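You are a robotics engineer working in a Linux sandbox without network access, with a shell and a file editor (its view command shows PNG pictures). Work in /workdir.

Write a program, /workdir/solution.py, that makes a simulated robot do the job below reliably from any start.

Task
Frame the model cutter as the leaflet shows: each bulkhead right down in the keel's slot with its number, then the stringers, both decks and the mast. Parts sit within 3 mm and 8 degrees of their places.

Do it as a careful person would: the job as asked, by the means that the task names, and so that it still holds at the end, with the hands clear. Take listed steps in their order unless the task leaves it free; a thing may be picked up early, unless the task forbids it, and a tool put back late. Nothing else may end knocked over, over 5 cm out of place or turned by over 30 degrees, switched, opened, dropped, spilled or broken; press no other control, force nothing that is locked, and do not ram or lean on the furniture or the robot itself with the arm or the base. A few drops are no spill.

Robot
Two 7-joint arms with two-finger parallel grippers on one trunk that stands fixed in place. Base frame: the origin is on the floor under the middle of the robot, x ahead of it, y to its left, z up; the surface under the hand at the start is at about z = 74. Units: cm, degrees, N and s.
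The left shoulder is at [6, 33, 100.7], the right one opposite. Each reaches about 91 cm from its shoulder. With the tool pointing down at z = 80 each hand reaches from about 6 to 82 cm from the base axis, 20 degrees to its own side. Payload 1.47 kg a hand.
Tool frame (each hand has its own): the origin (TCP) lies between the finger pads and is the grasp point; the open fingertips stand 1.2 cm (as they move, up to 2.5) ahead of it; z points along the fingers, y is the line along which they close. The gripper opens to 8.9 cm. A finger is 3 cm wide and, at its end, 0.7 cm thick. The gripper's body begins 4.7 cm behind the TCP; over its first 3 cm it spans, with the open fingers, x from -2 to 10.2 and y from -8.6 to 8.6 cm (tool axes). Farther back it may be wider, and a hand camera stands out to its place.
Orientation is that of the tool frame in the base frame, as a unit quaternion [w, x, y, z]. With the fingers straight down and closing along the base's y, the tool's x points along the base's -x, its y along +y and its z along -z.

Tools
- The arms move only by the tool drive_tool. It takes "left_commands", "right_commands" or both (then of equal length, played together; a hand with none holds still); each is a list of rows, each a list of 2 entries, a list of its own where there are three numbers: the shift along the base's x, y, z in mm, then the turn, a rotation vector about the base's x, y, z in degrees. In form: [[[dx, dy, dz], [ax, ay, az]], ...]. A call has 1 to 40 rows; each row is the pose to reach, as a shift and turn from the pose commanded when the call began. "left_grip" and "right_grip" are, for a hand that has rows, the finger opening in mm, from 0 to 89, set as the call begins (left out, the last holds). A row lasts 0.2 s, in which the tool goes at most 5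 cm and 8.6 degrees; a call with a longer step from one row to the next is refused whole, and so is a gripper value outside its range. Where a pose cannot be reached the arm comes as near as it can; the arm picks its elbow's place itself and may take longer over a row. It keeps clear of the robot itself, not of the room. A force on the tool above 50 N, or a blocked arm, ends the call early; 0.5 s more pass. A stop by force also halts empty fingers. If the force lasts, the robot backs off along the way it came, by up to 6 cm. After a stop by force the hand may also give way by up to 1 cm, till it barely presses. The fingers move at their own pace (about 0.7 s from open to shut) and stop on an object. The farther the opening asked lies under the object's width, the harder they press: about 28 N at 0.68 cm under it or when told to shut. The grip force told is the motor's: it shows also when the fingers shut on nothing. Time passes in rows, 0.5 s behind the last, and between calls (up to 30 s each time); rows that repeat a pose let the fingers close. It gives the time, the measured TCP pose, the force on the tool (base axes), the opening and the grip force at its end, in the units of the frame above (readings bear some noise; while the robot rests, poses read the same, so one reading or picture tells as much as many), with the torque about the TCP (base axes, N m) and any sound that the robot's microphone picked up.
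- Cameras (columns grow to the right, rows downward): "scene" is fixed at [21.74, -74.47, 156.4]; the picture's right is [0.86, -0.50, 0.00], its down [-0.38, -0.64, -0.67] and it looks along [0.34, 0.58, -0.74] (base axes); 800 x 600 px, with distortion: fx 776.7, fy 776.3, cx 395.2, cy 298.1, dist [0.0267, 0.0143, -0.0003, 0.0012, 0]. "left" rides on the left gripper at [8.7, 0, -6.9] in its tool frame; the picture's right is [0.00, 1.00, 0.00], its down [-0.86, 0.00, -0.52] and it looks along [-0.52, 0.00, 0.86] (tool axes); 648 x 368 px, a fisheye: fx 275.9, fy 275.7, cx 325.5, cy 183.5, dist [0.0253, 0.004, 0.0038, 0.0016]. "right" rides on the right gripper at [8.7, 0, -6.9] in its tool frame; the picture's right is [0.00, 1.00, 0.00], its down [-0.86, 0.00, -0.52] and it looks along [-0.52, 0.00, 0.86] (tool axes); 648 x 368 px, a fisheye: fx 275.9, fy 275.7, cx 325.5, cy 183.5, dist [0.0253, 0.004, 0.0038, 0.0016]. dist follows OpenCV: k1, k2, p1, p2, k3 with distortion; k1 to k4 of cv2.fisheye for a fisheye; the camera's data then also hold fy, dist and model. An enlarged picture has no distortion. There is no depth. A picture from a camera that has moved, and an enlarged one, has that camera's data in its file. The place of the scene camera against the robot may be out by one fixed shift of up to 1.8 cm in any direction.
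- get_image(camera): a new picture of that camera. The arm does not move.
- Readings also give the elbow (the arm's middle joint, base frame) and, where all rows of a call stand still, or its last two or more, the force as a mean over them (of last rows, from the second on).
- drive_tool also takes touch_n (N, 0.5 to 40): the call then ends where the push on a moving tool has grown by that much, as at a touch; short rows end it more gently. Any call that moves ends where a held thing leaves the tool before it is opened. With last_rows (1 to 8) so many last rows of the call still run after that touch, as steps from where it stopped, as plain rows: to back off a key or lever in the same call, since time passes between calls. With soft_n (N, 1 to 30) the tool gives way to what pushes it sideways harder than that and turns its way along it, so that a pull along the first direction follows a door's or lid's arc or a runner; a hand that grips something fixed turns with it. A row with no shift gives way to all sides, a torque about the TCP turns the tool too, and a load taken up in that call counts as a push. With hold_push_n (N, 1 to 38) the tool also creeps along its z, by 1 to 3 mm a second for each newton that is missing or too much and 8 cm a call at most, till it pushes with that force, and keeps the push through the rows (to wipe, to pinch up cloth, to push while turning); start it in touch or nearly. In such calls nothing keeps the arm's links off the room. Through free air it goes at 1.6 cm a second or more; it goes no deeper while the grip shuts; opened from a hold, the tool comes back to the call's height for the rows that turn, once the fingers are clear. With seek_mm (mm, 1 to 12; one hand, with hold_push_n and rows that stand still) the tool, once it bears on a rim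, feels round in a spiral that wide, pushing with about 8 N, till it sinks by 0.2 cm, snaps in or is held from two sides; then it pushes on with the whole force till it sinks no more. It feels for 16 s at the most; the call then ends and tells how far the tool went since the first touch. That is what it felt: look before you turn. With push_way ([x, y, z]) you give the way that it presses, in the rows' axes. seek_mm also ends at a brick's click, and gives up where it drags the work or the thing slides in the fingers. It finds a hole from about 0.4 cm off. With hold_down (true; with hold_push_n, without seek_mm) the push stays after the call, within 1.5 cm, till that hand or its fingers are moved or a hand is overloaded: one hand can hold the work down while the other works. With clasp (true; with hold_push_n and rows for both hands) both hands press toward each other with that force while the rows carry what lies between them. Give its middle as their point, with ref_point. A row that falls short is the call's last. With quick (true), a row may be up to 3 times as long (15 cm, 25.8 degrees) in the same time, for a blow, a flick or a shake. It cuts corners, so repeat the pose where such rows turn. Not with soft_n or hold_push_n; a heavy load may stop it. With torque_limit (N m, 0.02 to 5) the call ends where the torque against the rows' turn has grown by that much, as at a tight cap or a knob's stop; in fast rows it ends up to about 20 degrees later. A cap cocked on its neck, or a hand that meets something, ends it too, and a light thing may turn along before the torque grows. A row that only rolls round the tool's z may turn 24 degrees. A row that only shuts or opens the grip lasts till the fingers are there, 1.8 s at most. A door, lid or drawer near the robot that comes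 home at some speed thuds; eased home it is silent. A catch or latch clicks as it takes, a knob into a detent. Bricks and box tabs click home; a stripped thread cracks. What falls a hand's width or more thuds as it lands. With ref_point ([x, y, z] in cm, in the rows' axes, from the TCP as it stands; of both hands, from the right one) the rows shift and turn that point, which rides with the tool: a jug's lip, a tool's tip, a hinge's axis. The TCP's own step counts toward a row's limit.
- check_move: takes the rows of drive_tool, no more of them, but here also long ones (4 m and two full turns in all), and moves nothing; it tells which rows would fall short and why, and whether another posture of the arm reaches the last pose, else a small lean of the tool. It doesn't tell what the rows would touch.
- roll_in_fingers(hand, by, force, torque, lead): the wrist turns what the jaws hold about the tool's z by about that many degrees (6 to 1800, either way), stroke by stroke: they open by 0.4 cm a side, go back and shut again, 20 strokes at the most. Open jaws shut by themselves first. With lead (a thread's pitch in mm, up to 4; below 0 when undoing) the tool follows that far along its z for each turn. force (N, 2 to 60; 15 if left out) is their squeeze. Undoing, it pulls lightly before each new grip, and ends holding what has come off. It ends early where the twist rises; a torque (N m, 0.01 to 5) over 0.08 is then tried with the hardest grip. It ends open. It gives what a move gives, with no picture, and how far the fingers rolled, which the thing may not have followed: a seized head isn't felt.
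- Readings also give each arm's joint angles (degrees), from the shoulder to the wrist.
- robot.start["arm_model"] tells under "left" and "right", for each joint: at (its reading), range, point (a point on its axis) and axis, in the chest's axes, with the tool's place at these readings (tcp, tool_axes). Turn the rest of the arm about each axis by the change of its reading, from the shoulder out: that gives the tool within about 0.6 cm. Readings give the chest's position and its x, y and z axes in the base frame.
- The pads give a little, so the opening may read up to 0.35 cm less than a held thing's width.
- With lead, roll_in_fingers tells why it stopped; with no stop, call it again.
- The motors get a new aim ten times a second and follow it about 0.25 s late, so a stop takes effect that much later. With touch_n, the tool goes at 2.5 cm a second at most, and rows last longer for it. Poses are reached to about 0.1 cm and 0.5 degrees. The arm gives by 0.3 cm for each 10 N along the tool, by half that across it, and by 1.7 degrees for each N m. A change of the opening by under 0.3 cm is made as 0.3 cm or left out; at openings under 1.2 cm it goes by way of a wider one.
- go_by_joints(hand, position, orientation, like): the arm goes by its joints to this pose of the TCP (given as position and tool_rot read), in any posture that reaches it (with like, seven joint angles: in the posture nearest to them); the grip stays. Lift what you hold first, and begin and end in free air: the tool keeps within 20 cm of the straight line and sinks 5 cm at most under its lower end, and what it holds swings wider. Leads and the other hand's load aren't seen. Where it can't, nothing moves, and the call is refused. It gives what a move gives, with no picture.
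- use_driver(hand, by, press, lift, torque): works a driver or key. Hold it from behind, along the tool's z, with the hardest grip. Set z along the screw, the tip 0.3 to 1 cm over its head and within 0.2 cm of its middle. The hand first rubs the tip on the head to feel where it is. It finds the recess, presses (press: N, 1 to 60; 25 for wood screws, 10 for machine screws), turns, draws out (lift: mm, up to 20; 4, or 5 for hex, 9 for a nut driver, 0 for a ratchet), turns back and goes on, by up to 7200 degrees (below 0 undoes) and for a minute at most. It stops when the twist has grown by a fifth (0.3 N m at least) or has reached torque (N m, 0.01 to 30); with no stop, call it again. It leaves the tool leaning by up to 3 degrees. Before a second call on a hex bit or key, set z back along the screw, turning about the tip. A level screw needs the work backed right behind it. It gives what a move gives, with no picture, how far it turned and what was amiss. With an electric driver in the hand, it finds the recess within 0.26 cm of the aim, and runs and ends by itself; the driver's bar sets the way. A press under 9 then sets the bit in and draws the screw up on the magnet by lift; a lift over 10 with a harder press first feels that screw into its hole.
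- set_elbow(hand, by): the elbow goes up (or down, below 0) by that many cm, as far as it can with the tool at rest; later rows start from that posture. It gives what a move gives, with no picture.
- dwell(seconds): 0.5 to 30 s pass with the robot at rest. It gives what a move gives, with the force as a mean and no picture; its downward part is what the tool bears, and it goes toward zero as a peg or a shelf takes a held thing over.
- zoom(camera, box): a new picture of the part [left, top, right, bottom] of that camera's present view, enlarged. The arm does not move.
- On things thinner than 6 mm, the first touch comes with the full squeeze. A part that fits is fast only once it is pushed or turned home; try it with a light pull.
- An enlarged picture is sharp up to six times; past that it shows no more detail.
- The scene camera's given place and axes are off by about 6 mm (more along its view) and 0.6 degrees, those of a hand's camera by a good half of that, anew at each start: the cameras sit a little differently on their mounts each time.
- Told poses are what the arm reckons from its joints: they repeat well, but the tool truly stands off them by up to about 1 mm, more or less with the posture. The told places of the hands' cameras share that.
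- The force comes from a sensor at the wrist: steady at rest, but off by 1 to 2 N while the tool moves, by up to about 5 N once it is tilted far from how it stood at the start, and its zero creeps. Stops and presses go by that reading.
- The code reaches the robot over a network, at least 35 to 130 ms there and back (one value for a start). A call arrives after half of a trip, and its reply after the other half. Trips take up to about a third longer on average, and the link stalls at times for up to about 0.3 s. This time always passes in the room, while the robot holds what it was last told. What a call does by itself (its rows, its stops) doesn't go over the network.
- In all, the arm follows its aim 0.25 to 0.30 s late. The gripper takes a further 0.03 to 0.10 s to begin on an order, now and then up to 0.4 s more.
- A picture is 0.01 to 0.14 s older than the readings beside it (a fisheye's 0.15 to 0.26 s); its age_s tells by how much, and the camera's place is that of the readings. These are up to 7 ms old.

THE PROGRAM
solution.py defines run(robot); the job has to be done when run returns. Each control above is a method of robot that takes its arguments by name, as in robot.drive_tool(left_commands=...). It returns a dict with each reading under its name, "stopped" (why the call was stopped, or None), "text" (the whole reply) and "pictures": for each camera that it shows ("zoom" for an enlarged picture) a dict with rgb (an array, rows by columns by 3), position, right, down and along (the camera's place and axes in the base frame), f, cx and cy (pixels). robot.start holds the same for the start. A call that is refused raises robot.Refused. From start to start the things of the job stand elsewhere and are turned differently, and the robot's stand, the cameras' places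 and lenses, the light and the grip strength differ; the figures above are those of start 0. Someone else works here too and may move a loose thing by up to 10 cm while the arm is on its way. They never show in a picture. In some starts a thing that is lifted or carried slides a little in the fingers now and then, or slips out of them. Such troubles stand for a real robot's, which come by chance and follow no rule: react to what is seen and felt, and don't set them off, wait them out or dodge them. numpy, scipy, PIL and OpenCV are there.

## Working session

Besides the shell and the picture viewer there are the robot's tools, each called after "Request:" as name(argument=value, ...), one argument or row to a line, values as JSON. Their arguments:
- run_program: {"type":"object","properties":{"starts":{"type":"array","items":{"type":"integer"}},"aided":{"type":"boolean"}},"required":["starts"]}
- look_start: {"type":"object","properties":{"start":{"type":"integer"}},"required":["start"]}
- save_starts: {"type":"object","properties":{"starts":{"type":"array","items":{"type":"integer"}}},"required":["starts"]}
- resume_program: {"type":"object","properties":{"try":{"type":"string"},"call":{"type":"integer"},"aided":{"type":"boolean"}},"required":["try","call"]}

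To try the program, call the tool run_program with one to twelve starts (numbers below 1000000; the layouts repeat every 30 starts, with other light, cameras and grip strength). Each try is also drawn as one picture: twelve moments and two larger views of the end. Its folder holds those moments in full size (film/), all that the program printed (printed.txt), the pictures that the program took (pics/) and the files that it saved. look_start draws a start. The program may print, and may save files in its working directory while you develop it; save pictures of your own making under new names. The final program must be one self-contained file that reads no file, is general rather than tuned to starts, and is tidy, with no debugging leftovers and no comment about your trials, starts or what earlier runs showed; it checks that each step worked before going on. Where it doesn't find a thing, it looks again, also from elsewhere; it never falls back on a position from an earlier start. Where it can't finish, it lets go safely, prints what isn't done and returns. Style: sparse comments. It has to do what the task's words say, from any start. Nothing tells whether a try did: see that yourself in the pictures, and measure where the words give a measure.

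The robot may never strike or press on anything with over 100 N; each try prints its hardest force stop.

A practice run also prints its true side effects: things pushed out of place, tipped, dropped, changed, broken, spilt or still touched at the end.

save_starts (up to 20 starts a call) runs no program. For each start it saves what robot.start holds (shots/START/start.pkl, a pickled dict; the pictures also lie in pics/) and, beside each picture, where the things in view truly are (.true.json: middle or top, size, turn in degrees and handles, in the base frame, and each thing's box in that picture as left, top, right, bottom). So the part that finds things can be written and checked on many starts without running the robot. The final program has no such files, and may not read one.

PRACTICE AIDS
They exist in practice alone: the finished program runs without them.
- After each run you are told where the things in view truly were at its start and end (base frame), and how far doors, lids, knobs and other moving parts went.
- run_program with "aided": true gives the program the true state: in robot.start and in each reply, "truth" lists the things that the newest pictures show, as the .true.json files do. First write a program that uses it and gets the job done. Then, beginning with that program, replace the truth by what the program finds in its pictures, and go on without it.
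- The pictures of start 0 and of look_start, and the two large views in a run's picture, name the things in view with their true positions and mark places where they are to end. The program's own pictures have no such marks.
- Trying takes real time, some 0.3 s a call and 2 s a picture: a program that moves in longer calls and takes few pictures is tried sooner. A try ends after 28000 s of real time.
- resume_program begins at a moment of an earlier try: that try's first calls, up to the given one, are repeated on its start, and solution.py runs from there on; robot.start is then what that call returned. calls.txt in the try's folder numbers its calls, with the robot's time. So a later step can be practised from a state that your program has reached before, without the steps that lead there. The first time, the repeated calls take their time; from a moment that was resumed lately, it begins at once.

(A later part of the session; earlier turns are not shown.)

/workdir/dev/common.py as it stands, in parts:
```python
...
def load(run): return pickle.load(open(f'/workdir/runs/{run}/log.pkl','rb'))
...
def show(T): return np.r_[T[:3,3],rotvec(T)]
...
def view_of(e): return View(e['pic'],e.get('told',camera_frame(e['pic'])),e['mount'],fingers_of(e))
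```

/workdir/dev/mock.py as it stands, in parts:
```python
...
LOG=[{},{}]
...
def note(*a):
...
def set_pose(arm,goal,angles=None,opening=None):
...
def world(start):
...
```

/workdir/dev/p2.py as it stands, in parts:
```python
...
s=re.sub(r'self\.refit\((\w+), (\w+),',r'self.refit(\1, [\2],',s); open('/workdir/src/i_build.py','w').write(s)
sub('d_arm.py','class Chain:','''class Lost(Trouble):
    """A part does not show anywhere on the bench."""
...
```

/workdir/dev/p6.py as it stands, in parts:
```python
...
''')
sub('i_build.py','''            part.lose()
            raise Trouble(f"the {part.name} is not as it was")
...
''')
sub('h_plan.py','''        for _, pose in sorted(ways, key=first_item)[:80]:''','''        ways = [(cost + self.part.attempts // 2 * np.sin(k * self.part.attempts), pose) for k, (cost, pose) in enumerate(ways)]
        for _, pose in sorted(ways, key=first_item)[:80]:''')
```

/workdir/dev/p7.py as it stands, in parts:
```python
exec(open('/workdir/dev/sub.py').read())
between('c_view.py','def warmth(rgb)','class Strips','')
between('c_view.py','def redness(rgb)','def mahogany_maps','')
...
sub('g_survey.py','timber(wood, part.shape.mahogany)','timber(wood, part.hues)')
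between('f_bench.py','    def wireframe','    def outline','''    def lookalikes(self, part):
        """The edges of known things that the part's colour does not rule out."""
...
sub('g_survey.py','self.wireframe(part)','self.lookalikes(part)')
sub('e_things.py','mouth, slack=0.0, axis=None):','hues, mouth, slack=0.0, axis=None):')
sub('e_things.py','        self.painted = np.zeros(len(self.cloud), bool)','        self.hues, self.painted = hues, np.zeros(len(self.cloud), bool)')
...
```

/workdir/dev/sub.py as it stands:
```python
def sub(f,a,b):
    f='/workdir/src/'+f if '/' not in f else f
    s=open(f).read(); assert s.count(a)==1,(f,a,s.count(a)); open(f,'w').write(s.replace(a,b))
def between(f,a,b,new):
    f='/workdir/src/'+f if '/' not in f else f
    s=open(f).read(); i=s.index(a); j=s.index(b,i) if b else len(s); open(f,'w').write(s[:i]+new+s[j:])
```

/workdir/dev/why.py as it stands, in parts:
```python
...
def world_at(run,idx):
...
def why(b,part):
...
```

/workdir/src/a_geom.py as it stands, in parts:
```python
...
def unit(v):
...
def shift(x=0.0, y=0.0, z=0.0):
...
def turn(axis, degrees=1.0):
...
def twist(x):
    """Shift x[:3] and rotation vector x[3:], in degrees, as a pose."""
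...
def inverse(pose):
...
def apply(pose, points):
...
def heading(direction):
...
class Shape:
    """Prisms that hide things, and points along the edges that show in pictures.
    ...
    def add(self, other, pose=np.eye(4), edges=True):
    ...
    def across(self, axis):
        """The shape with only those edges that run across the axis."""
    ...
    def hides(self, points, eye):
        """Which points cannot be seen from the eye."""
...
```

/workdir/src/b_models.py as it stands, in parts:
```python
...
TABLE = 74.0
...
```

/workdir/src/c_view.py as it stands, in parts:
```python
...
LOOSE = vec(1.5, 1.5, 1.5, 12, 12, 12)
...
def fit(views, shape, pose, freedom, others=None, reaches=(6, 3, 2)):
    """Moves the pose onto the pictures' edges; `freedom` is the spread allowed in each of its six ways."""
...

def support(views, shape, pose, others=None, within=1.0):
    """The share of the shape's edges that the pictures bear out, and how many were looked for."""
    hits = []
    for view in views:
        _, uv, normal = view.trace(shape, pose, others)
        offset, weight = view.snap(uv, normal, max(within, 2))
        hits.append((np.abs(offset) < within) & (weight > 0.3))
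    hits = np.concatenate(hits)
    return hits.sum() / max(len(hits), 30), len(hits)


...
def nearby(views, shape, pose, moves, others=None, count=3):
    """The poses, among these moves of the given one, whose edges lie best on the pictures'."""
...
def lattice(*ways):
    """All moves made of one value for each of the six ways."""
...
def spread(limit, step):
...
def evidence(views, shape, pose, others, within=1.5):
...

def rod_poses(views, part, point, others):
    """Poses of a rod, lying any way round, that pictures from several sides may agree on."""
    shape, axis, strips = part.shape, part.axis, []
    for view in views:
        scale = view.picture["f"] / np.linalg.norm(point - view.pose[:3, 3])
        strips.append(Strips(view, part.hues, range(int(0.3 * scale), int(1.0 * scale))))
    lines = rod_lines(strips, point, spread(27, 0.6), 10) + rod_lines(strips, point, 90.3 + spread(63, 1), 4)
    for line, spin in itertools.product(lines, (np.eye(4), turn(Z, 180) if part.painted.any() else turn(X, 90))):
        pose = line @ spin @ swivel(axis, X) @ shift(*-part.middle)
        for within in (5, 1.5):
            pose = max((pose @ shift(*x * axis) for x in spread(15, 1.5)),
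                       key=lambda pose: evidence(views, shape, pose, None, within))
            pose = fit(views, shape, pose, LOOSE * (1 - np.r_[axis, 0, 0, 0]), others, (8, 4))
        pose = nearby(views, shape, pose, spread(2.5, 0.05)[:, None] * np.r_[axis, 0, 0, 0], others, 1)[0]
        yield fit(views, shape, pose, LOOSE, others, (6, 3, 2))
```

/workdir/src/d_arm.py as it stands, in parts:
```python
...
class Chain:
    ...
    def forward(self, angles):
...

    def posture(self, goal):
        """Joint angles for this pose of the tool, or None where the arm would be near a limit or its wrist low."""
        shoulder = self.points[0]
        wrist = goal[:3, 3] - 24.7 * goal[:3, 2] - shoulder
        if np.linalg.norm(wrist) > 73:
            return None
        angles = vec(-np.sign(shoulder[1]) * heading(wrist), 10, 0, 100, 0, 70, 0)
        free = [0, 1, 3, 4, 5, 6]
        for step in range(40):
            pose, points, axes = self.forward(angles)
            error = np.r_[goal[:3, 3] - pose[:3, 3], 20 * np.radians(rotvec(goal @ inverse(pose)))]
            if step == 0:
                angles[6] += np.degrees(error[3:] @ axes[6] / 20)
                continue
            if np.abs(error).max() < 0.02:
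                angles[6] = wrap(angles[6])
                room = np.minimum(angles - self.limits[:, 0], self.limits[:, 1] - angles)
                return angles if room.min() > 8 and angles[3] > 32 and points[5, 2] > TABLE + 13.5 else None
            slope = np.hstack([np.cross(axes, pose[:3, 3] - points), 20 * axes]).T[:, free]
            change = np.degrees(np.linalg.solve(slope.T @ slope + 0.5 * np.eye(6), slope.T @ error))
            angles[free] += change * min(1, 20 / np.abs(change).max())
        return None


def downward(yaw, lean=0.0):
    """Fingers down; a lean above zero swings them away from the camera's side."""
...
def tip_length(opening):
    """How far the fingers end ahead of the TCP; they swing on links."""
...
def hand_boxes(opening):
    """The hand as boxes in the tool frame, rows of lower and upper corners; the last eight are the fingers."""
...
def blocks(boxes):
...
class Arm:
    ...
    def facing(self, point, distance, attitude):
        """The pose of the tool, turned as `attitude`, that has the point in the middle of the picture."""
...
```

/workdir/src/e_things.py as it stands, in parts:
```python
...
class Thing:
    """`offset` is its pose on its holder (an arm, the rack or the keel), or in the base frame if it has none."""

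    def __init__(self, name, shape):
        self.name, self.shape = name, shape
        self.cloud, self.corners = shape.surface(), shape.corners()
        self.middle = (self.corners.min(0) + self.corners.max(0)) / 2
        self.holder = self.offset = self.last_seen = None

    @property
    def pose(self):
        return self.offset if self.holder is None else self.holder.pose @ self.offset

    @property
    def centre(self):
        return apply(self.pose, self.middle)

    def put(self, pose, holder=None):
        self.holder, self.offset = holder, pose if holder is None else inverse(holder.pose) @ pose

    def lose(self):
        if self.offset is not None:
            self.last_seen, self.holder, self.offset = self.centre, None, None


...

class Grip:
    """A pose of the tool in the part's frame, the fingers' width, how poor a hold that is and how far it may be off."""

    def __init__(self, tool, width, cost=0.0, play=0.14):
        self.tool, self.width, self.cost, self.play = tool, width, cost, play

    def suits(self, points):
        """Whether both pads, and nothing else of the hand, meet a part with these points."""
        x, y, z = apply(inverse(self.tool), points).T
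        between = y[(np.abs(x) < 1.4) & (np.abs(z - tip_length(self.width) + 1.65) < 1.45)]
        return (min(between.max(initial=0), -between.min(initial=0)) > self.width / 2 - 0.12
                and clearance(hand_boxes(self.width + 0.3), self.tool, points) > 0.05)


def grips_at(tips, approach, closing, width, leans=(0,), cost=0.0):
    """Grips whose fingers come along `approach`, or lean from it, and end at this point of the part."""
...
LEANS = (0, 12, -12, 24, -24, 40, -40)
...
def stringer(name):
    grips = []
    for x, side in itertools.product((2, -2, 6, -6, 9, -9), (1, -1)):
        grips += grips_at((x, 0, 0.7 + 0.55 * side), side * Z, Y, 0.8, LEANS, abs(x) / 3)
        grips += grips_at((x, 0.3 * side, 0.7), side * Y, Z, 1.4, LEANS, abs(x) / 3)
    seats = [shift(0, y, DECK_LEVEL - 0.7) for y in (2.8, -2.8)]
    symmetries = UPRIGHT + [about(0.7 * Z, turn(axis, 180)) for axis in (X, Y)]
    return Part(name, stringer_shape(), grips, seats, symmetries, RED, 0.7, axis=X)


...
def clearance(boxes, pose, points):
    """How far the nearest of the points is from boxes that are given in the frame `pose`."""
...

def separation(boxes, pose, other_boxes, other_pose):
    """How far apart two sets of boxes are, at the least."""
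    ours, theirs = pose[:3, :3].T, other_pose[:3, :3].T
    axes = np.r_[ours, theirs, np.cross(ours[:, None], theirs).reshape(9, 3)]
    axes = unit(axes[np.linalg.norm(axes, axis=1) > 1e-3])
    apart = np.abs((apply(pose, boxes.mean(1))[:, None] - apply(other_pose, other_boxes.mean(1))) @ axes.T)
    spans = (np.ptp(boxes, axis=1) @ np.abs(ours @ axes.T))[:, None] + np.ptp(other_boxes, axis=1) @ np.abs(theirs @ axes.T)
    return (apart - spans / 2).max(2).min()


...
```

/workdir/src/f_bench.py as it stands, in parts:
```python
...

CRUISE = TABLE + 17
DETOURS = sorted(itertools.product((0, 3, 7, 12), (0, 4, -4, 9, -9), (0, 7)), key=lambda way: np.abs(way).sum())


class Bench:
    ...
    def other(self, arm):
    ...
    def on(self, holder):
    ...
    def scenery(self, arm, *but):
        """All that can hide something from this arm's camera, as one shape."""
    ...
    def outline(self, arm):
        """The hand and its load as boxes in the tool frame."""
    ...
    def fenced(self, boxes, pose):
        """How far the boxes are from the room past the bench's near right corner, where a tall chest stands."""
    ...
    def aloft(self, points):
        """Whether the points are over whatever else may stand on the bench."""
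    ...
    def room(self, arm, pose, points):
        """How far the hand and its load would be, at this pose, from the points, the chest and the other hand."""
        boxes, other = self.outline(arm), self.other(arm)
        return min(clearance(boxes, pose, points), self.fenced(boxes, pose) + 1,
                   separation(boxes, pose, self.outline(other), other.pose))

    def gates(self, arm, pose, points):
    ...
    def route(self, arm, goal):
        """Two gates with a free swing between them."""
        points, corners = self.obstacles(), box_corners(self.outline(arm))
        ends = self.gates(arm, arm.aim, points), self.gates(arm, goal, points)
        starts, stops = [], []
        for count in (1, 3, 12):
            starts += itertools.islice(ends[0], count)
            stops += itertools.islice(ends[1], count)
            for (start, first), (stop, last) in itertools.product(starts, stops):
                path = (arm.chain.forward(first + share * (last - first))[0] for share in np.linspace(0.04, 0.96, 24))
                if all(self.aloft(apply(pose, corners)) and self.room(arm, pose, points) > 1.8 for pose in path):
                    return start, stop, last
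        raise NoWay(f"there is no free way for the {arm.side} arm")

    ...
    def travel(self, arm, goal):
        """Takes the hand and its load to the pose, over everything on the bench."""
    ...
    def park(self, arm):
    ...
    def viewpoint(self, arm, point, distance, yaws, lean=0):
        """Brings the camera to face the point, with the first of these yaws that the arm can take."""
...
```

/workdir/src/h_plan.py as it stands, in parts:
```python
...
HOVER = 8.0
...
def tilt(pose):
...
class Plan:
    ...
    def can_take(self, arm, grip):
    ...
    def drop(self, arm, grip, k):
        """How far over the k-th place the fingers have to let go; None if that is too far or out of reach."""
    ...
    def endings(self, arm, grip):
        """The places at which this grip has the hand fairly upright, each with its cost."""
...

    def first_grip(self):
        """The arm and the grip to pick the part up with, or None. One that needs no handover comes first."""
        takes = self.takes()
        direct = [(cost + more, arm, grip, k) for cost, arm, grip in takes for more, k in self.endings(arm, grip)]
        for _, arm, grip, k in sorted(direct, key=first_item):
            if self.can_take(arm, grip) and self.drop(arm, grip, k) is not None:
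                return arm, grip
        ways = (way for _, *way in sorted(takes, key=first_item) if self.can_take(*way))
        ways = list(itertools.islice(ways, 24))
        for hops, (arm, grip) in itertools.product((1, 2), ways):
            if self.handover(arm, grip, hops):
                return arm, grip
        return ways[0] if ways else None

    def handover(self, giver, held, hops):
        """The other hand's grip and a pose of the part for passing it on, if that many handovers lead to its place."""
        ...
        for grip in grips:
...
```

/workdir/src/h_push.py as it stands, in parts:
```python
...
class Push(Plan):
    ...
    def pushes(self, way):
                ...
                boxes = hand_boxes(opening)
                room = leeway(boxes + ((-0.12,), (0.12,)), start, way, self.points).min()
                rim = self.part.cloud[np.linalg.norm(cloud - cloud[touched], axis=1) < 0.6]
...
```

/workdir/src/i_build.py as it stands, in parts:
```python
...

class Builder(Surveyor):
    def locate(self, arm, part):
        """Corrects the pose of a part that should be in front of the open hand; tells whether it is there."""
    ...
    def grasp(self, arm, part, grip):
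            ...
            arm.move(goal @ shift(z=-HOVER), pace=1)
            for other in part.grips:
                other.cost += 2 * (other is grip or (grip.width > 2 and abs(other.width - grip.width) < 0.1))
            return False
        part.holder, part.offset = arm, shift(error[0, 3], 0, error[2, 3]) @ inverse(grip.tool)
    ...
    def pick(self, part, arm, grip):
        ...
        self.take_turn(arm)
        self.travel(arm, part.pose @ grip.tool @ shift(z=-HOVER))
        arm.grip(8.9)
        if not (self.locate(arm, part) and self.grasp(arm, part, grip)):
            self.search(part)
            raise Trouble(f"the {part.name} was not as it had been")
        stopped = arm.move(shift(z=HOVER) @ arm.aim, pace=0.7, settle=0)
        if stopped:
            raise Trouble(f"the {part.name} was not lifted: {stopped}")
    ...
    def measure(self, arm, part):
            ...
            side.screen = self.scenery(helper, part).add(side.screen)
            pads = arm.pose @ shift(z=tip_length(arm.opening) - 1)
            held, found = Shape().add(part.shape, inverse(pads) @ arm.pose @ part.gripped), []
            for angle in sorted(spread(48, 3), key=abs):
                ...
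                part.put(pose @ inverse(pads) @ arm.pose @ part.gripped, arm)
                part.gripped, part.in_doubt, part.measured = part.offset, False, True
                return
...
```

```bash
cd /workdir && cat > dev/ar3.py <<'EOF'
exec(open('/workdir/dev/mock.py').read())
b=world(4); A={a.side:a for a in b.arms}
R=pickle.load(open('/workdir/dev/ar2.pkl','rb'))
def limbs(arm,q):
    p=arm.chain.forward(q)[1]; return np.linspace(p[3],p[5],13),np.linspace(p[5],p[6],5)
def boxd(boxes,pose,pts):
    l=apply(inverse(pose),pts)[:,None]; d=np.maximum(np.maximum(boxes[:,0]-l,l-boxes[:,1]),0); return np.linalg.norm(d,axis=2).min()
out=[]
for run,i,side,T,O,op,s in R:
    a=A[side]; o=b.other(a); G=T if s is None else T@inverse(twist(s[0]))
    qo=o.chain.posture(O); qg=a.chain.posture(G); qa=s[1] if s else qg
    if qo is None or qg is None: print(run,i,'none',s is not None); continue
    row=[]
    for P,q in ((G,qg),(T,qa)):
        f,w=limbs(a,q); fo,wo=limbs(o,qo)
        row+=[np.linalg.norm(np.r_[f,w][:,None]-np.r_[fo,wo],axis=2).min(),boxd(hand_boxes(8.9),P,np.r_[fo,wo]),boxd(hand_boxes(op),O,np.r_[f,w]),separation(hand_boxes(8.9),P,hand_boxes(op),O)]
    out.append((s is not None,run,i,side[0],0 if s is None else np.linalg.norm(s[0][:3]),np.array(row),qg))
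np.set_printoptions(precision=1)
seen=set()
for o in sorted(out,key=lambda o:(o[0],o[5][1])):
    k=(o[1],tuple(o[5].round()//2))
    if k in seen: continue
    seen.add(k)
    if o[0] or o[5][:3].min()<14: print(int(o[0]),o[1][4:],o[2],o[3],round(o[4],1),o[5])
EOF
timeout 550 python3 dev/ar3.py
```

```text
0 start37 14 l 0 [ 9.   1.8 13.4  4.8  9.   1.8 13.4  4.8]
0 start45 69 r 0 [11.5  3.6 11.4  2.9 11.5  3.6 11.4  2.9]
0 start48 65 l 0 [10.6  3.7 11.7  2.8 10.6  3.7 11.7  2.8]
0 start30 67 r 0 [11.4  3.7 11.4  2.9 11.4  3.7 11.4  2.9]
0 start52 80 l 0 [11.7  3.8 11.   2.5 11.7  3.8 11.   2.5]
0 start82 78 l 0 [11.9  4.1 10.9  2.4 11.9  4.1 10.9  2.4]
0 start40 81 r 0 [12.4  4.5 11.3  2.8 12.4  4.5 11.3  2.8]
0 start58 93 r 0 [12.8  4.5 11.5  3.  12.8  4.5 11.5  3. ]
0 start50 76 r 0 [12.9  4.7 11.4  2.9 12.9  4.7 11.4  2.9]
0 start30 75 l 0 [12.4  4.9 11.3  2.7 12.4  4.9 11.3  2.7]
0 start31 69 r 0 [14.4  6.1 11.4  2.8 14.4  6.1 11.4  2.8]
0 start34 63 r 0 [14.3  6.1 11.4  3.  14.3  6.1 11.4  3. ]
0 start52 93 l 0 [14.6  6.7 10.9  2.4 14.6  6.7 10.9  2.4]
0 start47 63 r 0 [15.7  7.2 11.5  2.9 15.7  7.2 11.5  2.9]
0 start64 92 l 0 [16.2  7.9 10.7  2.3 16.2  7.9 10.7  2.3]
0 start58 71 l 0 [17.7  8.6 10.4  2.1 17.7  8.6 10.4  2.1]
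0 start56 68 l 0 [18.3  8.9 11.3  2.8 18.3  8.9 11.3  2.8]
0 start80 64 l 0 [18.7  9.3 11.4  2.9 18.7  9.3 11.4  2.9]
0 start67 58 l 0 [18.8  9.3 11.3  2.8 18.8  9.3 11.3  2.8]
0 start82 36 l 0 [18.7  9.3 11.4  2.9 18.7  9.3 11.4  2.9]
0 start52 37 l 0 [18.7  9.4 11.4  2.9 18.7  9.4 11.4  2.9]
0 start53 69 l 0 [18.8  9.4 11.3  2.8 18.8  9.4 11.3  2.8]
0 start50 62 l 0 [19.   9.4 11.3  2.8 19.   9.4 11.3  2.8]
0 start31 103 l 0 [18.9  9.5 11.1  2.6 18.9  9.5 11.1  2.6]
0 start46 63 l 0 [19.   9.5 11.3  2.8 19.   9.5 11.3  2.8]
0 start53 50 l 0 [19.   9.5 11.2  2.8 19.   9.5 11.2  2.8]
0 start67 51 l 0 [19.1  9.6 11.4  2.9 19.1  9.6 11.4  2.9]
0 start43 97 l 0 [19.1  9.7 11.3  2.8 19.1  9.7 11.3  2.8]
0 start58 51 l 0 [19.   9.7 11.4  2.9 19.   9.7 11.4  2.9]
0 start38 120 l 0 [19.2  9.7 11.3  2.8 19.2  9.7 11.3  2.8]
0 start80 42 l 0 [19.   9.7 11.4  2.9 19.   9.7 11.4  2.9]
0 start64 47 l 0 [19.2  9.7 11.3  2.8 19.2  9.7 11.3  2.8]
0 start49 50 l 0 [19.3  9.8 11.4  2.9 19.3  9.8 11.4  2.9]
0 start40 63 l 0 [19.3  9.8 11.5  3.  19.3  9.8 11.5  3. ]
0 start40 70 l 0 [19.3  9.8 11.5  3.  19.3  9.8 11.5  3. ]
0 start58 78 l 0 [19.4  9.9 11.5  3.  19.4  9.9 11.5  3. ]
0 start76 55 l 0 [19.3  9.9 11.4  2.9 19.3  9.9 11.4  2.9]
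0 start46 56 l 0 [19.3  9.9 11.4  2.9 19.3  9.9 11.4  2.9]
0 start32 55 l 0 [19.4  9.9 11.2  2.8 19.4  9.9 11.2  2.8]
0 start31 51 l 0 [19.4 10.  11.4  2.9 19.4 10.  11.4  2.9]
0 start52 30 l 0 [19.4 10.  11.4  2.9 19.4 10.  11.4  2.9]
0 start58 58 l 0 [19.6 10.  11.3  2.8 19.6 10.  11.3  2.8]
0 start43 36 l 0 [19.7 10.1 11.3  2.8 19.7 10.1 11.3  2.8]
0 start57 58 l 0 [19.6 10.1 11.3  2.9 19.6 10.1 11.3  2.9]
0 start64 32 l 0 [19.7 10.1 11.3  2.8 19.7 10.1 11.3  2.8]
0 start46 35 l 0 [19.7 10.2 11.2  2.7 19.7 10.2 11.2  2.7]
0 start67 44 l 0 [19.9 10.2 11.3  2.9 19.9 10.2 11.3  2.9]
0 start46 41 l 0 [19.7 10.2 11.2  2.8 19.7 10.2 11.2  2.8]
0 start31 32 l 0 [19.8 10.3 11.2  2.8 19.8 10.3 11.2  2.8]
0 start32 36 l 0 [19.9 10.3 11.2  2.7 19.9 10.3 11.2  2.7]
0 start82 21 l 0 [19.9 10.3 11.4  2.9 19.9 10.3 11.4  2.9]
0 start37 31 l 0 [20.  10.4 11.3  2.8 20.  10.4 11.3  2.8]
0 start50 27 l 0 [20.1 10.5 11.3  2.8 20.1 10.5 11.3  2.8]
0 start76 32 l 0 [20.  10.5 11.5  3.  20.  10.5 11.5  3. ]
0 start80 23 l 0 [20.2 10.6 11.3  2.8 20.2 10.6 11.3  2.8]
0 start57 77 r 0 [21.8 10.6 12.5  3.  21.8 10.6 12.5  3. ]
0 start56 33 l 0 [20.5 10.7 11.7  2.9 20.5 10.7 11.7  2.9]
0 start58 33 l 0 [20.3 10.7 11.6  3.  20.3 10.7 11.6  3. ]
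0 start38 70 l 0 [21.9 10.9 12.3  2.8 21.9 10.9 12.3  2.8]
0 start33 72 l 0 [19.8 11.6 17.6  6.4 19.8 11.6 17.6  6.4]
0 start48 54 l 0 [21.4 12.3 15.   5.6 21.4 12.3 15.   5.6]
0 start44 55 l 0 [21.6 12.5 15.3  5.7 21.6 12.5 15.3  5.7]
0 start36 59 l 0 [21.8 12.6 15.5  5.8 21.8 12.6 15.5  5.8]
0 start41 59 l 0 [22.1 12.7 15.1  5.7 22.1 12.7 15.1  5.7]
0 start82 80 l 0 [22.2 13.4 16.   2.9 22.2 13.4 16.   2.9]
0 start82 104 l 0 [22.3 13.5 16.1  3.  22.3 13.5 16.1  3. ]
0 start46 105 r 0 [26.2 13.6 21.7  5.7 26.2 13.6 21.7  5.7]
1 start35 64 l 3.0 [ 4.7  0.  11.3  2.7  7.4  0.4 13.   4.6]
1 start36 74 l 3.7 [ 4.5  0.  11.4  2.9  7.9  0.5 13.8  5.3]
1 start41 80 l 2.8 [ 4.8  0.  11.5  2.9  7.2  0.2 13.5  5.1]
1 start45 81 l 6.0 [ 4.6  0.  11.6  2.   8.5  1.6 15.1  5.6]
1 start52 71 l 5.4 [ 6.7  0.   8.8  0.3  8.5  4.4 14.6  2.5]
1 start56 85 l 2.2 [ 6.6  0.  11.3  2.8  8.6  1.7 12.4  4. ]
1 start34 71 l 2.0 [ 6.   0.  11.3  2.8  7.8  1.  12.5  4.1]
1 start46 92 l 2.3 [ 6.5  0.  11.3  2.8  8.5  1.6 12.5  4.1]
1 start46 133 l 4.0 [ 6.7  0.  14.2  5.1  9.6  2.1 16.   6.8]
1 start51 65 l 3.0 [ 6.2  0.  11.4  2.9  8.9  1.4 12.9  4.4]
1 start53 80 l 3.1 [ 6.7  0.  11.4  2.9  9.4  1.9 13.3  4.7]
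1 start57 91 l 1.9 [ 7.1  0.  11.3  2.9  9.   1.5 12.7  4.2]
1 start57 104 r 1.9 [ 6.2  0.  11.6  3.1  8.1  0.9 12.9  4.4]
1 start58 113 l 1.8 [ 7.7  0.  15.   5.5  9.   1.3 16.   6.6]
1 start38 83 l 2.2 [ 6.7  0.  11.3  2.8  8.8  1.7 12.2  3.8]
1 start48 73 l 1.8 [ 7.   0.  11.4  2.9  8.4  0.8 12.7  4.2]
1 start54 98 l 3.2 [ 6.5  0.  15.3  5.7  8.8  1.7 17.3  7.7]
1 start54 128 l 3.1 [ 6.4  0.  15.   5.5  8.7  1.5 16.9  7.4]
1 start61 96 l 2.0 [ 7.8  0.  15.1  5.6  9.3  1.7 16.3  6.9]
1 start61 119 l 1.1 [ 7.9  0.  15.2  5.6  8.6  0.9 15.8  6.3]
1 start64 69 l 2.3 [ 6.4  0.  11.5  3.   8.5  1.6 12.8  4.3]
1 start64 80 l 1.4 [ 7.1  0.  15.1  5.5  8.3  1.  16.   6.4]
1 start64 103 l 4.7 [ 6.3  0.  14.6  5.3  9.5  2.2 16.9  7.6]
1 start67 76 l 5.2 [ 5.2  0.  12.1  2.7  8.3  2.  14.3  5.6]
1 start82 149 l 2.7 [ 6.8  0.  15.1  5.6  8.9  1.4 16.5  7.1]
1 start39 66 l 2.1 [ 6.6  0.1 11.4  2.9  8.6  1.6 12.4  4. ]
1 start106 66 l 2.1 [ 7.1  0.3 11.4  2.9  9.   1.9 12.3  3.9]
1 start61 148 l 1.1 [ 8.   0.4 15.6  5.8  8.9  1.2 16.3  6.5]
1 start49 68 l 1.7 [ 7.6  0.4 11.3  2.8  9.1  1.9 12.4  3.9]
1 start76 77 l 2.0 [ 7.1  0.4 11.4  2.9  9.   1.9 12.4  3.9]
1 start61 80 l 1.7 [ 8.1  0.4 15.6  5.9  9.4  1.7 16.7  6.9]
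1 start59 67 l 1.1 [ 9.   1.5 11.2  2.8 10.1  2.6 12.   3.6]
```

```bash
cd /workdir && cat > dev/p1.py <<'EOF'
exec(open('/workdir/dev/sub.py').read())
sub('d_arm.py','''    def posture(self, goal):''','''    def limbs(self, angles):
        """Points along the middle of the upper arm and the forearm."""
        shoulder, elbow, wrist = self.forward(angles)[1][[1, 3, 5]]
        return np.r_[np.linspace(shoulder, elbow, 8), np.linspace(elbow, wrist, 14)]

    def posture(self, goal):''')
sub('d_arm.py','''    @property
    def opening(self):''','''    @property
    def limbs(self):
        return self.chain.limbs(self.angles)

    @property
    def opening(self):''')
sub('e_things.py','''def separation(boxes''','''def swollen(boxes, by):
    return boxes + ((-by,), (by,))


def separation(boxes''')
sub('h_push.py','boxes + ((-0.12,), (0.12,))','swollen(boxes, 0.12)')
sub('f_bench.py','''CRUISE = TABLE + 17
''','''CRUISE = TABLE + 17
LIMB = 3.5
''')
sub('f_bench.py','''from the points, the chest and the other hand."""
        boxes, other = self.outline(arm), self.other(arm)
        return min(clearance(boxes, pose, points), self.fenced(boxes, pose) + 1,
                   separation(boxes, pose, self.outline(other), other.pose))
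''','''from the points, the chest and the other arm."""
        boxes, other = self.outline(arm), self.other(arm)
        return min(clearance(boxes, pose, points), clearance(swollen(boxes, LIMB), pose, other.limbs),
                   self.fenced(boxes, pose) + 1, separation(boxes, pose, self.outline(other), other.pose))

    def elbowroom(self, arm, angles):
        """How far the arm's links would be, in this posture, from the other arm."""
        limbs, other = arm.chain.limbs(angles), self.other(arm)
        return min(clearance(swollen(self.outline(other), LIMB), other.pose, limbs),
                   np.linalg.norm(limbs[:, None] - other.limbs, axis=2).min() - 3 * LIMB)
''')
sub('f_bench.py','''                path = (arm.chain.forward(first + share * (last - first))[0] for share in np.linspace(0.04, 0.96, 24))
                if all(self.aloft(apply(pose, corners)) and self.room(arm, pose, points) > 1.8 for pose in path):
                    return start, stop, last
''','''                if all(free(angles) for angles in np.linspace(first, last, 26)[1:]):
                    return start, stop, last
''')
sub('f_bench.py','''        starts, stops = [], []
''','''        starts, stops = [], []

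        def free(angles):
            pose = arm.chain.forward(angles)[0]
            return (self.aloft(apply(pose, corners)) and self.room(arm, pose, points) > 1.8
                    and self.elbowroom(arm, angles) > 1.8)

''')
EOF
python3 dev/p1.py
cat > dev/ar4.py <<'EOF'
exec(open('/workdir/dev/why.py').read().split("if __name__")[0])
R=pickle.load(open('/workdir/dev/ar2.pkl','rb'))
import functools
load=functools.lru_cache(1)(load)
from collections import Counter
seen=set()
for run,i,side,T,O,op,s in R[int(sys.argv[1])::2]:
    if s is None: continue
    k=(run,tuple(O[:3,3].round()//2))
    if k in seen: continue
    seen.add(k)
    b=world_at(run,i); helper=b.left if side=='left' else b.right; arm=b.other(helper); part=b.on(arm)[0]
    set_pose(helper,shift(38,np.sign(helper.shoulder[1])*44,TABLE+34)@downward(180),opening=8.9)
    hand=blocks(hand_boxes(arm.opening))
    def m2(P):
        eye=(P@helper.eye)[:3,3]
        shown = ~hand.hides(apply(part.offset, part.cloud[::5]), apply(inverse(arm.pose), eye)); ray=unit(part.centre-eye)
        return shown.mean(),abs(ray@arm.pose[:3,1]),ray@unit(part.centre-helper.shoulder)
    def merit(yaw):
        a,c,d=m2(helper.facing(part.centre,28,downward(yaw,22))); return a*(.3+c)+.3*d
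    yaws=sorted(heading(arm.pose[:3,1])+np.arange(0,360,30),key=merit,reverse=True)
    out=[]
    for choice in (yaws[:4],yaws[2:7]):
        t=time.time(); ok=b.viewpoint(helper,part.centre,28,choice,22)
        out.append((ok,np.array(m2(helper.pose)[:2]).round(2),round(tilt(helper.pose)),round(b.elbowroom(helper,helper.angles),1),round(time.time()-t,1)))
    try: b.park(helper); p='parked'
    except Trouble as e: p=str(e)
    print(run[4:],i,part.name[-8:],np.array(m2(T)[:2]).round(2),*out,p,flush=True)
EOF
(timeout 550 python3 dev/ar4.py 0 > dev/o0.txt 2>&1 &) ; timeout 550 python3 dev/ar4.py 1 > dev/o1.txt 2>&1; sleep 10; cat dev/o0.txt dev/o1.txt | sed 's/np.float..//g; s/array//g' | cut -c1-170
```

```text
start35 64 stringer [0.79 0.82] (True, ([0.82, 0.94]), 43, (3.0), 0.5) (True, ([0.79, 0.92]), 47, (3.0), 0.1) parked
start36 74 stringer [0.83 0.82] (True, ([0.78, 0.77]), 34, (3.0), 0.1) (True, ([0.48, 0.48]), 34, (3.0), 0.2) parked
start45 81 aft deck [0.52 0.88] (True, ([0.46, 0.77]), 34, (3.0), 0.1) (True, ([0.46, 0.77]), 34, (3.0), 0.0) parked
start34 71 stringer [0.79 0.81] (True, ([0.74, 0.77]), 34, (3.0), 0.1) (True, ([0.54, 0.47]), 34, (3.0), 0.2) parked
start46 92 stringer [0.79 0.81] (True, ([0.74, 0.77]), 34, (3.0), 0.1) (True, ([0.54, 0.47]), 34, (3.0), 0.2) parked
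start49 68 stringer [0.79 0.81] (True, ([0.78, 0.77]), 34, (3.0), 0.1) (True, ([0.59, 0.48]), 34, (3.0), 0.2) parked
start53 80 stringer [0.8  0.81] (True, ([0.78, 0.77]), 34, (3.0), 0.3) (True, ([0.49, 0.48]), 34, (3.0), 0.3) parked
start57 104 ore deck [0.43 0.82] (True, ([0.47, 0.78]), 34, (3.0), 0.1) (True, ([0.7 , 0.56]), 57, (3.0), 0.2) parked
start59 67 stringer [0.79 0.81] (True, ([0.7 , 0.69]), 22, (3.0), 0.1) (True, ([0.59, 0.48]), 34, (3.0), 0.2) parked
start38 94 stringer [0.79 0.81] (True, ([0.78, 0.76]), 34, (3.0), 0.1) (True, ([0.59, 0.47]), 34, (3.0), 0.2) parked
start39 66 stringer [0.79 0.81] (True, ([0.78, 0.76]), 34, (3.0), 0.1) (True, ([0.59, 0.47]), 34, (3.0), 0.2) parked
start48 73 stringer [0.79 0.82] (True, ([0.76, 0.84]), 46, (3.0), 0.1) (True, ([0.55, 0.49]), 33, (3.0), 0.2) parked
start54 98 aft deck [0.53 0.89] (True, ([0.49, 0.82]), 46, (3.0), 0.1) (True, ([0.49, 0.82]), 46, (3.0), 0.0) parked
start61 76 aft deck [0.51 0.88] (True, ([0.48, 0.77]), 34, (3.0), 0.1) (True, ([0.48, 0.77]), 34, (3.0), 0.0) parked
start61 84 aft deck [0.5  0.89] (True, ([0.48, 0.77]), 34, (3.0), 0.1) (True, ([0.48, 0.77]), 34, (3.0), 0.0) parked
start61 92 aft deck [0.5  0.88] (True, ([0.48, 0.77]), 34, (3.0), 0.1) (True, ([0.48, 0.77]), 34, (3.0), 0.0) parked
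start64 80 stringer [0.81 0.88] (True, ([0.79, 0.82]), 46, (3.0), 0.2) (False, ([0.79, 0.82]), 46, (3.0), 0.0) parked
start64 103 aft deck [0.48 0.87] (True, ([0.49, 0.8 ]), 45, (3.0), 0.2) (True, ([0.76, 0.52]), 58, (3.0), 0.2) parked
start67 76 stringer [0.83 0.88] (True, ([0.78, 0.76]), 34, (3.0), 0.2) (True, ([0.4 , 0.47]), 34, (3.0), 0.2) parked
start82 159 stringer [0.79 0.88] (True, ([0.79, 0.81]), 45, (3.0), 0.1) (True, ([0.73, 0.52]), 46, (3.0), 0.2) parked
start41 80 stringer [0.8  0.83] (True, ([0.84, 0.95]), 44, (3.0), 0.3) (True, ([0.79, 0.93]), 49, (3.0), 0.1) parked
start52 71 stringer [0.68 0.7 ] (True, ([0.74, 0.77]), 34, (3.0), 0.1) (True, ([0.55, 0.47]), 34, (3.0), 0.2) parked
start56 85 stringer [0.79 0.81] (True, ([0.77, 0.76]), 34, (3.0), 0.1) (True, ([0.57, 0.47]), 34, (3.0), 0.2) parked
start46 81 stringer [0.79 0.81] (True, ([0.74, 0.76]), 33, (3.0), 0.2) (True, ([0.55, 0.61]), 23, (3.0), 1.2) parked
start46 133 aft deck [0.48 0.86] (True, ([0.49, 0.79]), 45, (3.0), 0.3) (True, ([0.66, 0.25]), 49, (3.0), 0.8) parked
start51 65 stringer [0.8  0.82] (True, ([0.79, 0.76]), 34, (3.0), 0.2) (True, ([0.46, 0.47]), 34, (3.0), 0.2) parked
start57 91 stringer [0.8  0.81] (True, ([0.79, 0.78]), 34, (3.0), 0.1) (True, ([0.48, 0.49]), 33, (3.0), 0.3) parked
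start58 113 aft deck [0.49 0.88] (True, ([0.48, 0.77]), 34, (3.0), 0.1) (True, ([0.48, 0.77]), 34, (3.0), 0.0) parked
start76 77 stringer [0.79 0.81] (True, ([0.78, 0.76]), 33, (3.0), 0.2) (True, ([0.57, 0.47]), 34, (3.0), 0.2) parked
start106 66 stringer [0.79 0.81] (True, ([0.78, 0.76]), 33, (3.0), 0.2) (True, ([0.57, 0.47]), 34, (3.0), 0.2) parked
start38 68 stringer [0.79 0.81] (True, ([0.78, 0.76]), 33, (3.0), 0.2) (True, ([0.59, 0.46]), 34, (3.0), 0.2) parked
start54 108 aft deck [0.52 0.88] (True, ([0.49, 0.82]), 46, (3.0), 0.1) (True, ([0.49, 0.82]), 46, (3.0), 0.0) parked
start61 80 aft deck [0.51 0.89] (True, ([0.59, 0.48]), 34, (3.0), 0.1) (True, ([0.59, 0.48]), 34, (3.0), 0.0) parked
start61 88 aft deck [0.51 0.88] (True, ([0.48, 0.77]), 34, (3.0), 0.1) (True, ([0.48, 0.77]), 34, (3.0), 0.0) parked
start61 96 aft deck [0.51 0.88] (True, ([0.48, 0.77]), 34, (3.0), 0.1) (True, ([0.48, 0.77]), 34, (3.0), 0.0) parked
start64 69 stringer [0.79 0.82] (True, ([0.78, 0.77]), 34, (3.0), 0.1) (True, ([0.58, 0.47]), 34, (3.0), 0.2) parked
start82 149 stringer [0.8  0.88] (True, ([0.81, 0.81]), 45, (3.0), 0.1) (True, ([0.74, 0.52]), 46, (3.0), 0.2) parked
```

```bash
cd /workdir && cat > dev/p2.py <<'EOF'
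exec(open('/workdir/dev/sub.py').read())
sub('c_view.py','def support(views, shape, pose, others=None, within=1.0):','def support(views, shape, pose, others=None, within=1.0, least=30):')
sub('c_view.py','max(len(hits), 30), len(hits)','max(len(hits), least), len(hits)')
sub('c_view.py','''def rod_poses(views''','''def lengthwise(views, shape, pose, axis, within=1.5):
    """Moves a rod roughly along its axis, to where the pictures show most of it."""
    poses = [pose @ shift(*x * axis) for x in spread(15, 1.5)]
    return max(poses, key=lambda pose: evidence(views, shape, pose, None, within))


def end_to_end(views, shape, pose, axis, others=None):
    """Moves a rod finely along its axis, onto its ends in the pictures."""
    return nearby(views, shape, pose, spread(2.5, 0.05)[:, None] * np.r_[axis, 0, 0, 0], others, 1)[0]


def rod_poses(views''')
between('c_view.py','''        for within in (5, 1.5):''',None,'''        for within in (5, 1.5):
            pose = lengthwise(views, shape, pose, axis, within)
            pose = fit(views, shape, pose, LOOSE * (1 - np.r_[axis, 0, 0, 0]), others, (8, 4))
        yield fit(views, shape, end_to_end(views, shape, pose, axis, others), LOOSE, others, (6, 3, 2))
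''')
sub('e_things.py','''

class Grip:''','''
    def shun(self, grip):
        """Makes a grip that has failed, and those like it, less likely to be chosen."""
        for other in self.grips:
            alike = other is grip or (grip.width > 2 and abs(other.width - grip.width) < 0.1)
            other.cost += 2 * alike + 1.5 * (np.linalg.norm((other.tool - grip.tool)[:3, 3]) < 2.5)


class Grip:''')
sub('e_things.py','''    for x, side in itertools.product((2, -2, 6, -6, 9, -9), (1, -1)):
        grips += grips_at((x, 0, 0.7 + 0.55 * side), side * Z, Y, 0.8, LEANS, abs(x) / 3)
        grips += grips_at((x, 0.3 * side, 0.7), side * Y, Z, 1.4, LEANS, abs(x) / 3)
''','''    for (x, cost), end, side in itertools.product(((2, 0.6), (6, 2), (9, 9)), (1, -1), (1, -1)):
        grips += grips_at((x * end, 0, 0.7 + 0.55 * side), side * Z, Y, 0.8, LEANS, cost)
        grips += grips_at((x * end, 0.3 * side, 0.7), side * Y, Z, 1.4, LEANS, cost)
    for grip in grips:
        grip.cost += 0.6 * (grip.tool[0, 0] * grip.tool[0, 3] < 0)  # The camera would not see the nearer end.
''')
between('h_plan.py','    def first_grip(self):','    def handover(self','''    def first_grip(self):
        """The arm and the grip to pick the part up with, or None. Each handover that it needs counts against a grip."""
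        takes = sorted(self.takes(), key=first_item)
        usable = list(itertools.islice((take for take in takes if self.can_take(*take[1:])), 24))
        ways = [(cost + more, arm, grip, 0, k) for cost, arm, grip in takes for more, k in self.endings(arm, grip)]
        ways += [(cost + 8 * hops, arm, grip, hops, None) for hops in (1, 2) for cost, arm, grip in usable]
        for _, arm, grip, hops, k in sorted(ways, key=first_item):
            if self.handover(arm, grip, hops) if hops else self.can_take(arm, grip) and self.drop(arm, grip, k) is not None:
                return arm, grip
        return usable[0][1:] if usable else None

''')
sub('i_build.py','''            for other in part.grips:
                other.cost += 2 * (other is grip or (grip.width > 2 and abs(other.width - grip.width) < 0.1))
''','''            part.shun(grip)
''')
sub('i_build.py','''        self.travel(arm, part.pose @ grip.tool @ shift(z=-HOVER))
        arm.grip(8.9)
        if not (self.locate(arm''','''        try:
            self.travel(arm, part.pose @ grip.tool @ shift(z=-HOVER))
        except Trouble:
            part.shun(grip)
            raise
        arm.grip(8.9)
        if not (self.locate(arm''')
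sub('i_build.py','''class Builder(Surveyor):
''','''def pose_in_fingers(own, side, part, arm):
    """The pose of a held part, turned or slid between the pads, that best explains its own and the side picture."""
    pads = arm.pose @ shift(z=tip_length(arm.opening) - 1)
    offset = inverse(pads) @ arm.pose @ part.gripped
    held, both, found = Shape().add(part.shape, offset), [own, side], []
    for angle in sorted(spread(48, 3), key=abs):
        pose = pads @ turn(Y, angle)
        moves = lattice(spread(1.2, 0.15), 0, spread(1.8, 0.15), 0, 0, 0) + np.r_[-pose[2, :3] * (1, 0, 1), 0, 0, 0]
        pose = fit([side], held, nearby([side], held, pose, moves, count=1)[0], (0.3, 0.05, 0.3, 1, 3, 1))
        found.append((evidence([side], held, pose, None), pose))
    poses = [pose for _, pose in sorted(found, key=first_item, reverse=True)[:4]]
    if part.axis is not None:
        axis = offset[:3, :3] @ part.axis
        poses += [end_to_end(both, held, lengthwise(both, held, pose, axis), axis) for pose in poses]
    poses = [fit(both, held, pose, (0.3, 0.1, 0.3, 1, 2, 1)) for pose in poses]
    return max(poses, key=lambda pose: evidence(both, held, pose, None)) @ offset


class Builder(Surveyor):
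    def anchored(self, views, part, pose, others=None):
        """A stringer's long edges would fit anywhere along it, so one of its ends has to show as well."""
        ends = part.shape.across(X)
        return part not in self.stringers or any(support(views, ends, pose @ shift(x), others, 1.5, 8)[0] >= 0.4
                                                 for x in spread(0.12, 0.04))

''')
between('i_build.py','''            pads = arm.pose @ shift(z=tip_length(arm.opening) - 1)
            held, found''','''                part.gripped, part.in_doubt, part.measured''','''            pose = pose_in_fingers(own, side, part, arm)
            note('measure', part.name, first, second, support([own], part.shape, pose), support([side], part.shape, pose), show(inverse(arm.pose @ part.gripped) @ pose), self.anchored([own], part, pose), self.anchored([side], part, pose))  # dev
            LOG[-1].update(part=pose, name=part.name, told=side.told)  # dev
            LOG[-2].update(part=pose, name=part.name)  # dev
            if support([side], part.shape, pose, None, 1.5)[0] > 0.5 and any(self.anchored([view], part, pose) for view in (own, side)):
                part.put(pose, arm)
''')
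EOF
python3 dev/p2.py
cat > dev/me1.py <<'EOF'
exec(open('/workdir/dev/why.py').read().split("if __name__")[0])
R=pickle.load(open('/workdir/dev/ar2.pkl','rb'))
load=functools.lru_cache(1)(load)
runs=sorted({r[0] for r in R})[int(sys.argv[1])::2]
for run,i,side,T,O,op,s in R:
    if run not in runs: continue
    L=load(run); e=L[i]
    if 'name' not in e or not('stringer' in e['name'] or 'mast' in e['name']): continue
    b=world_at(run,i); helper=b.left if side=='left' else b.right; arm=b.other(helper); part=b.on(arm)[0]; part.gripped=part.offset
    own,sd=view_of(L[i-1]),view_of(e); sd.screen=b.scenery(helper,part).add(sd.screen)
    t=time.time(); pose=pose_in_fingers(own,sd,part,arm); old=e['part']
    f=lambda p:f"{support([own],part.shape,p)[0]:.2f} {support([sd],part.shape,p,None,1.5)[0]:.2f} {b.anchored([own],part,p):d}{b.anchored([sd],part,p):d}"
    print(run[4:],i,part.name[-8:],'old',f(old),'new',f(pose),show(inverse(old)@pose).round(2),f'{time.time()-t:.0f}s',flush=True)
EOF
(timeout 550 python3 dev/me1.py 0 > dev/o0.txt 2>&1 &) ; timeout 550 python3 dev/me1.py 1 > dev/o1.txt 2>&1; sleep 20; cat dev/o0.txt dev/o1.txt | sed 's/  */ /g'| cut -c1-150
```

```text
start36 74 stringer old 0.82 0.73 11 new 0.82 0.74 11 [-0. 0. 0. 0.02 -0. 0. ] 2s
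start41 80 stringer old 0.82 0.94 11 new 0.80 0.94 11 [ 0.01 -0. 0. -0. 0.05 -0.1 ] 2s
start45 69 stringer old 0.66 0.86 11 new 0.66 0.86 11 [-0. -0. -0. -0. -0. 0.] 2s
start47 63 stringer old 0.73 0.70 11 new 0.73 0.70 11 [-0. -0. 0. 0. -0. 0.] 2s
start52 71 stringer old 0.84 0.94 11 new 0.84 0.95 11 [ 0. -0. 0. -0.01 0. 0. ] 2s
start52 80 stringer old 0.88 0.85 11 new 0.88 0.85 11 [-0. 0. 0. -0.03 -0. -0. ] 2s
start52 85 stringer old 0.85 0.90 01 new 0.85 0.90 01 [-0. -0. -0. 0.02 0.01 -0.01] 2s
start31 69 stringer old 0.64 0.76 11 new 0.64 0.76 11 [ 0. 0. -0. -0. 0. 0.] 2s
start31 103 mast old 0.74 0.99 11 new 0.79 0.99 11 [ 0.01 -0. -0.11 0.01 -0.13 0. ] 2s
start49 68 stringer old 0.85 0.93 11 new 0.85 0.93 11 [ 0. -0. -0. -0. 0. -0.] 2s
start53 80 stringer old 0.86 0.94 11 new 0.85 0.94 11 [ 0. -0. 0. 0. 0. 0.01] 2s
start58 93 stringer old 0.77 0.91 11 new 0.77 0.91 11 [-0. 0. -0. 0.04 -0. -0.01] 2s
start76 77 stringer old 0.82 0.94 11 new 0.82 0.94 11 [ 0. -0. 0. -0. 0. -0.] 2s
start30 67 stringer old 0.80 0.89 11 new 0.80 0.89 11 [-0. -0. -0. 0. -0. 0.] 2s
start30 75 stringer old 0.52 0.93 11 new 0.52 0.93 11 [-0. 0. -0. 0.01 -0. 0. ] 2s
start38 68 stringer old 0.11 0.48 01 new 0.20 0.66 11 [11.8 0.04 -3.38 -0.19 8.99 0.24] 2s
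start38 70 stringer old 0.13 0.57 00 new 0.27 0.89 10 [ 7.69 0.08 -0.07 0.22 0.69 0.69] 2s
start38 83 stringer old 0.76 0.94 11 new 0.76 0.94 11 [-0. -0. -0. -0. -0. 0.] 2s
start38 94 stringer old 0.90 0.91 11 new 0.90 0.91 11 [-0. 0. 0. -0. -0. -0.] 2s
start38 120 mast old 0.74 0.95 11 new 0.77 0.85 11 [ 0.03 -0.01 -0.24 -0.13 -0.31 0. ] 2s
start38 124 mast old 0.72 0.96 11 new 0.72 0.96 11 [ 0. 0. -0. 0. -0. 0.] 2s
start38 128 mast old 0.75 0.82 11 new 0.73 0.82 11 [-0. 0. -0. 0.02 0.01 0. ] 2s
start64 69 stringer old 0.83 0.89 11 new 0.83 0.89 11 [-0. 0. -0. 0. -0. 0.] 2s
start64 80 stringer old 0.80 0.86 11 new 0.80 0.86 11 [-0. 0. 0. 0.03 0. 0.01] 2s
start35 64 stringer old 0.80 0.98 11 new 0.80 0.98 11 [-0. 0. -0. 0.01 -0.02 -0.04] 2s
start40 81 stringer old 0.83 0.92 11 new 0.83 0.92 11 [-0. 0. -0. 0.01 -0. -0. ] 2s
start43 97 mast old 0.78 0.95 11 new 0.71 0.84 11 [ 0.02 0.01 -0.24 0.2 -0.21 -0. ] 2s
start43 101 mast old 0.69 0.97 11 new 0.71 0.85 11 [ 0.01 0. -0.15 0.06 -0.08 -0. ] 2s
start50 76 stringer old 0.95 0.91 11 new 0.95 0.91 11 [-0. -0. 0. 0. -0. -0.] 2s
start56 85 stringer old 0.90 0.94 11 new 0.90 0.95 11 [-0. -0. 0. -0.01 -0.02 -0.01] 2s
start34 63 stringer old 0.86 0.84 11 new 0.86 0.84 11 [ 0. -0. 0. -0.06 0. 0. ] 2s
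start34 71 stringer old 0.85 0.80 11 new 0.85 0.80 11 [-0. -0. 0. -0.09 -0.01 0.01] 2s
start46 81 stringer old 0.91 0.92 11 new 0.91 0.93 11 [-0. 0. 0. 0.01 -0.01 -0. ] 2s
start46 92 stringer old 0.90 0.99 11 new 0.90 0.99 11 [ 0. -0. -0. 0. 0. 0.] 2s
start51 65 stringer old 0.71 0.94 11 new 0.71 0.94 11 [ 0. -0. -0. 0. 0.01 -0.01] 2s
start57 91 stringer old 0.88 0.91 11 new 0.88 0.91 11 [-0. 0. 0. 0. -0. 0.] 2s
start59 67 stringer old 0.94 0.82 11 new 0.94 0.83 11 [ 0. 0. 0. 0. 0.01 -0. ] 2s
start106 66 stringer old 0.83 0.95 11 new 0.83 0.95 11 [-0. 0. -0. 0. -0. -0.] 2s
start33 72 stringer old 0.76 0.92 11 new 0.76 0.92 11 [-0. -0. 0. -0. -0. 0.] 2s
start39 66 stringer old 0.83 0.77 11 new 0.83 0.77 11 [-0. 0. 0. -0. -0. 0.] 2s
start48 65 stringer old 0.74 0.88 11 new 0.69 0.87 11 [ 0. 0. -0. -0.02 0.03 0.05] 2s
start48 73 stringer old 0.90 0.95 11 new 0.90 0.95 11 [-0. -0. -0. 0.03 -0.01 0.02] 2s
start48 78 stringer old 0.84 0.95 11 new 0.84 0.95 11 [ 0. -0. -0. 0. -0.01 0. ] 2s
start67 76 stringer old 0.85 0.97 11 new 0.85 0.97 11 [ 0. -0. -0. -0. 0. -0.] 2s
```

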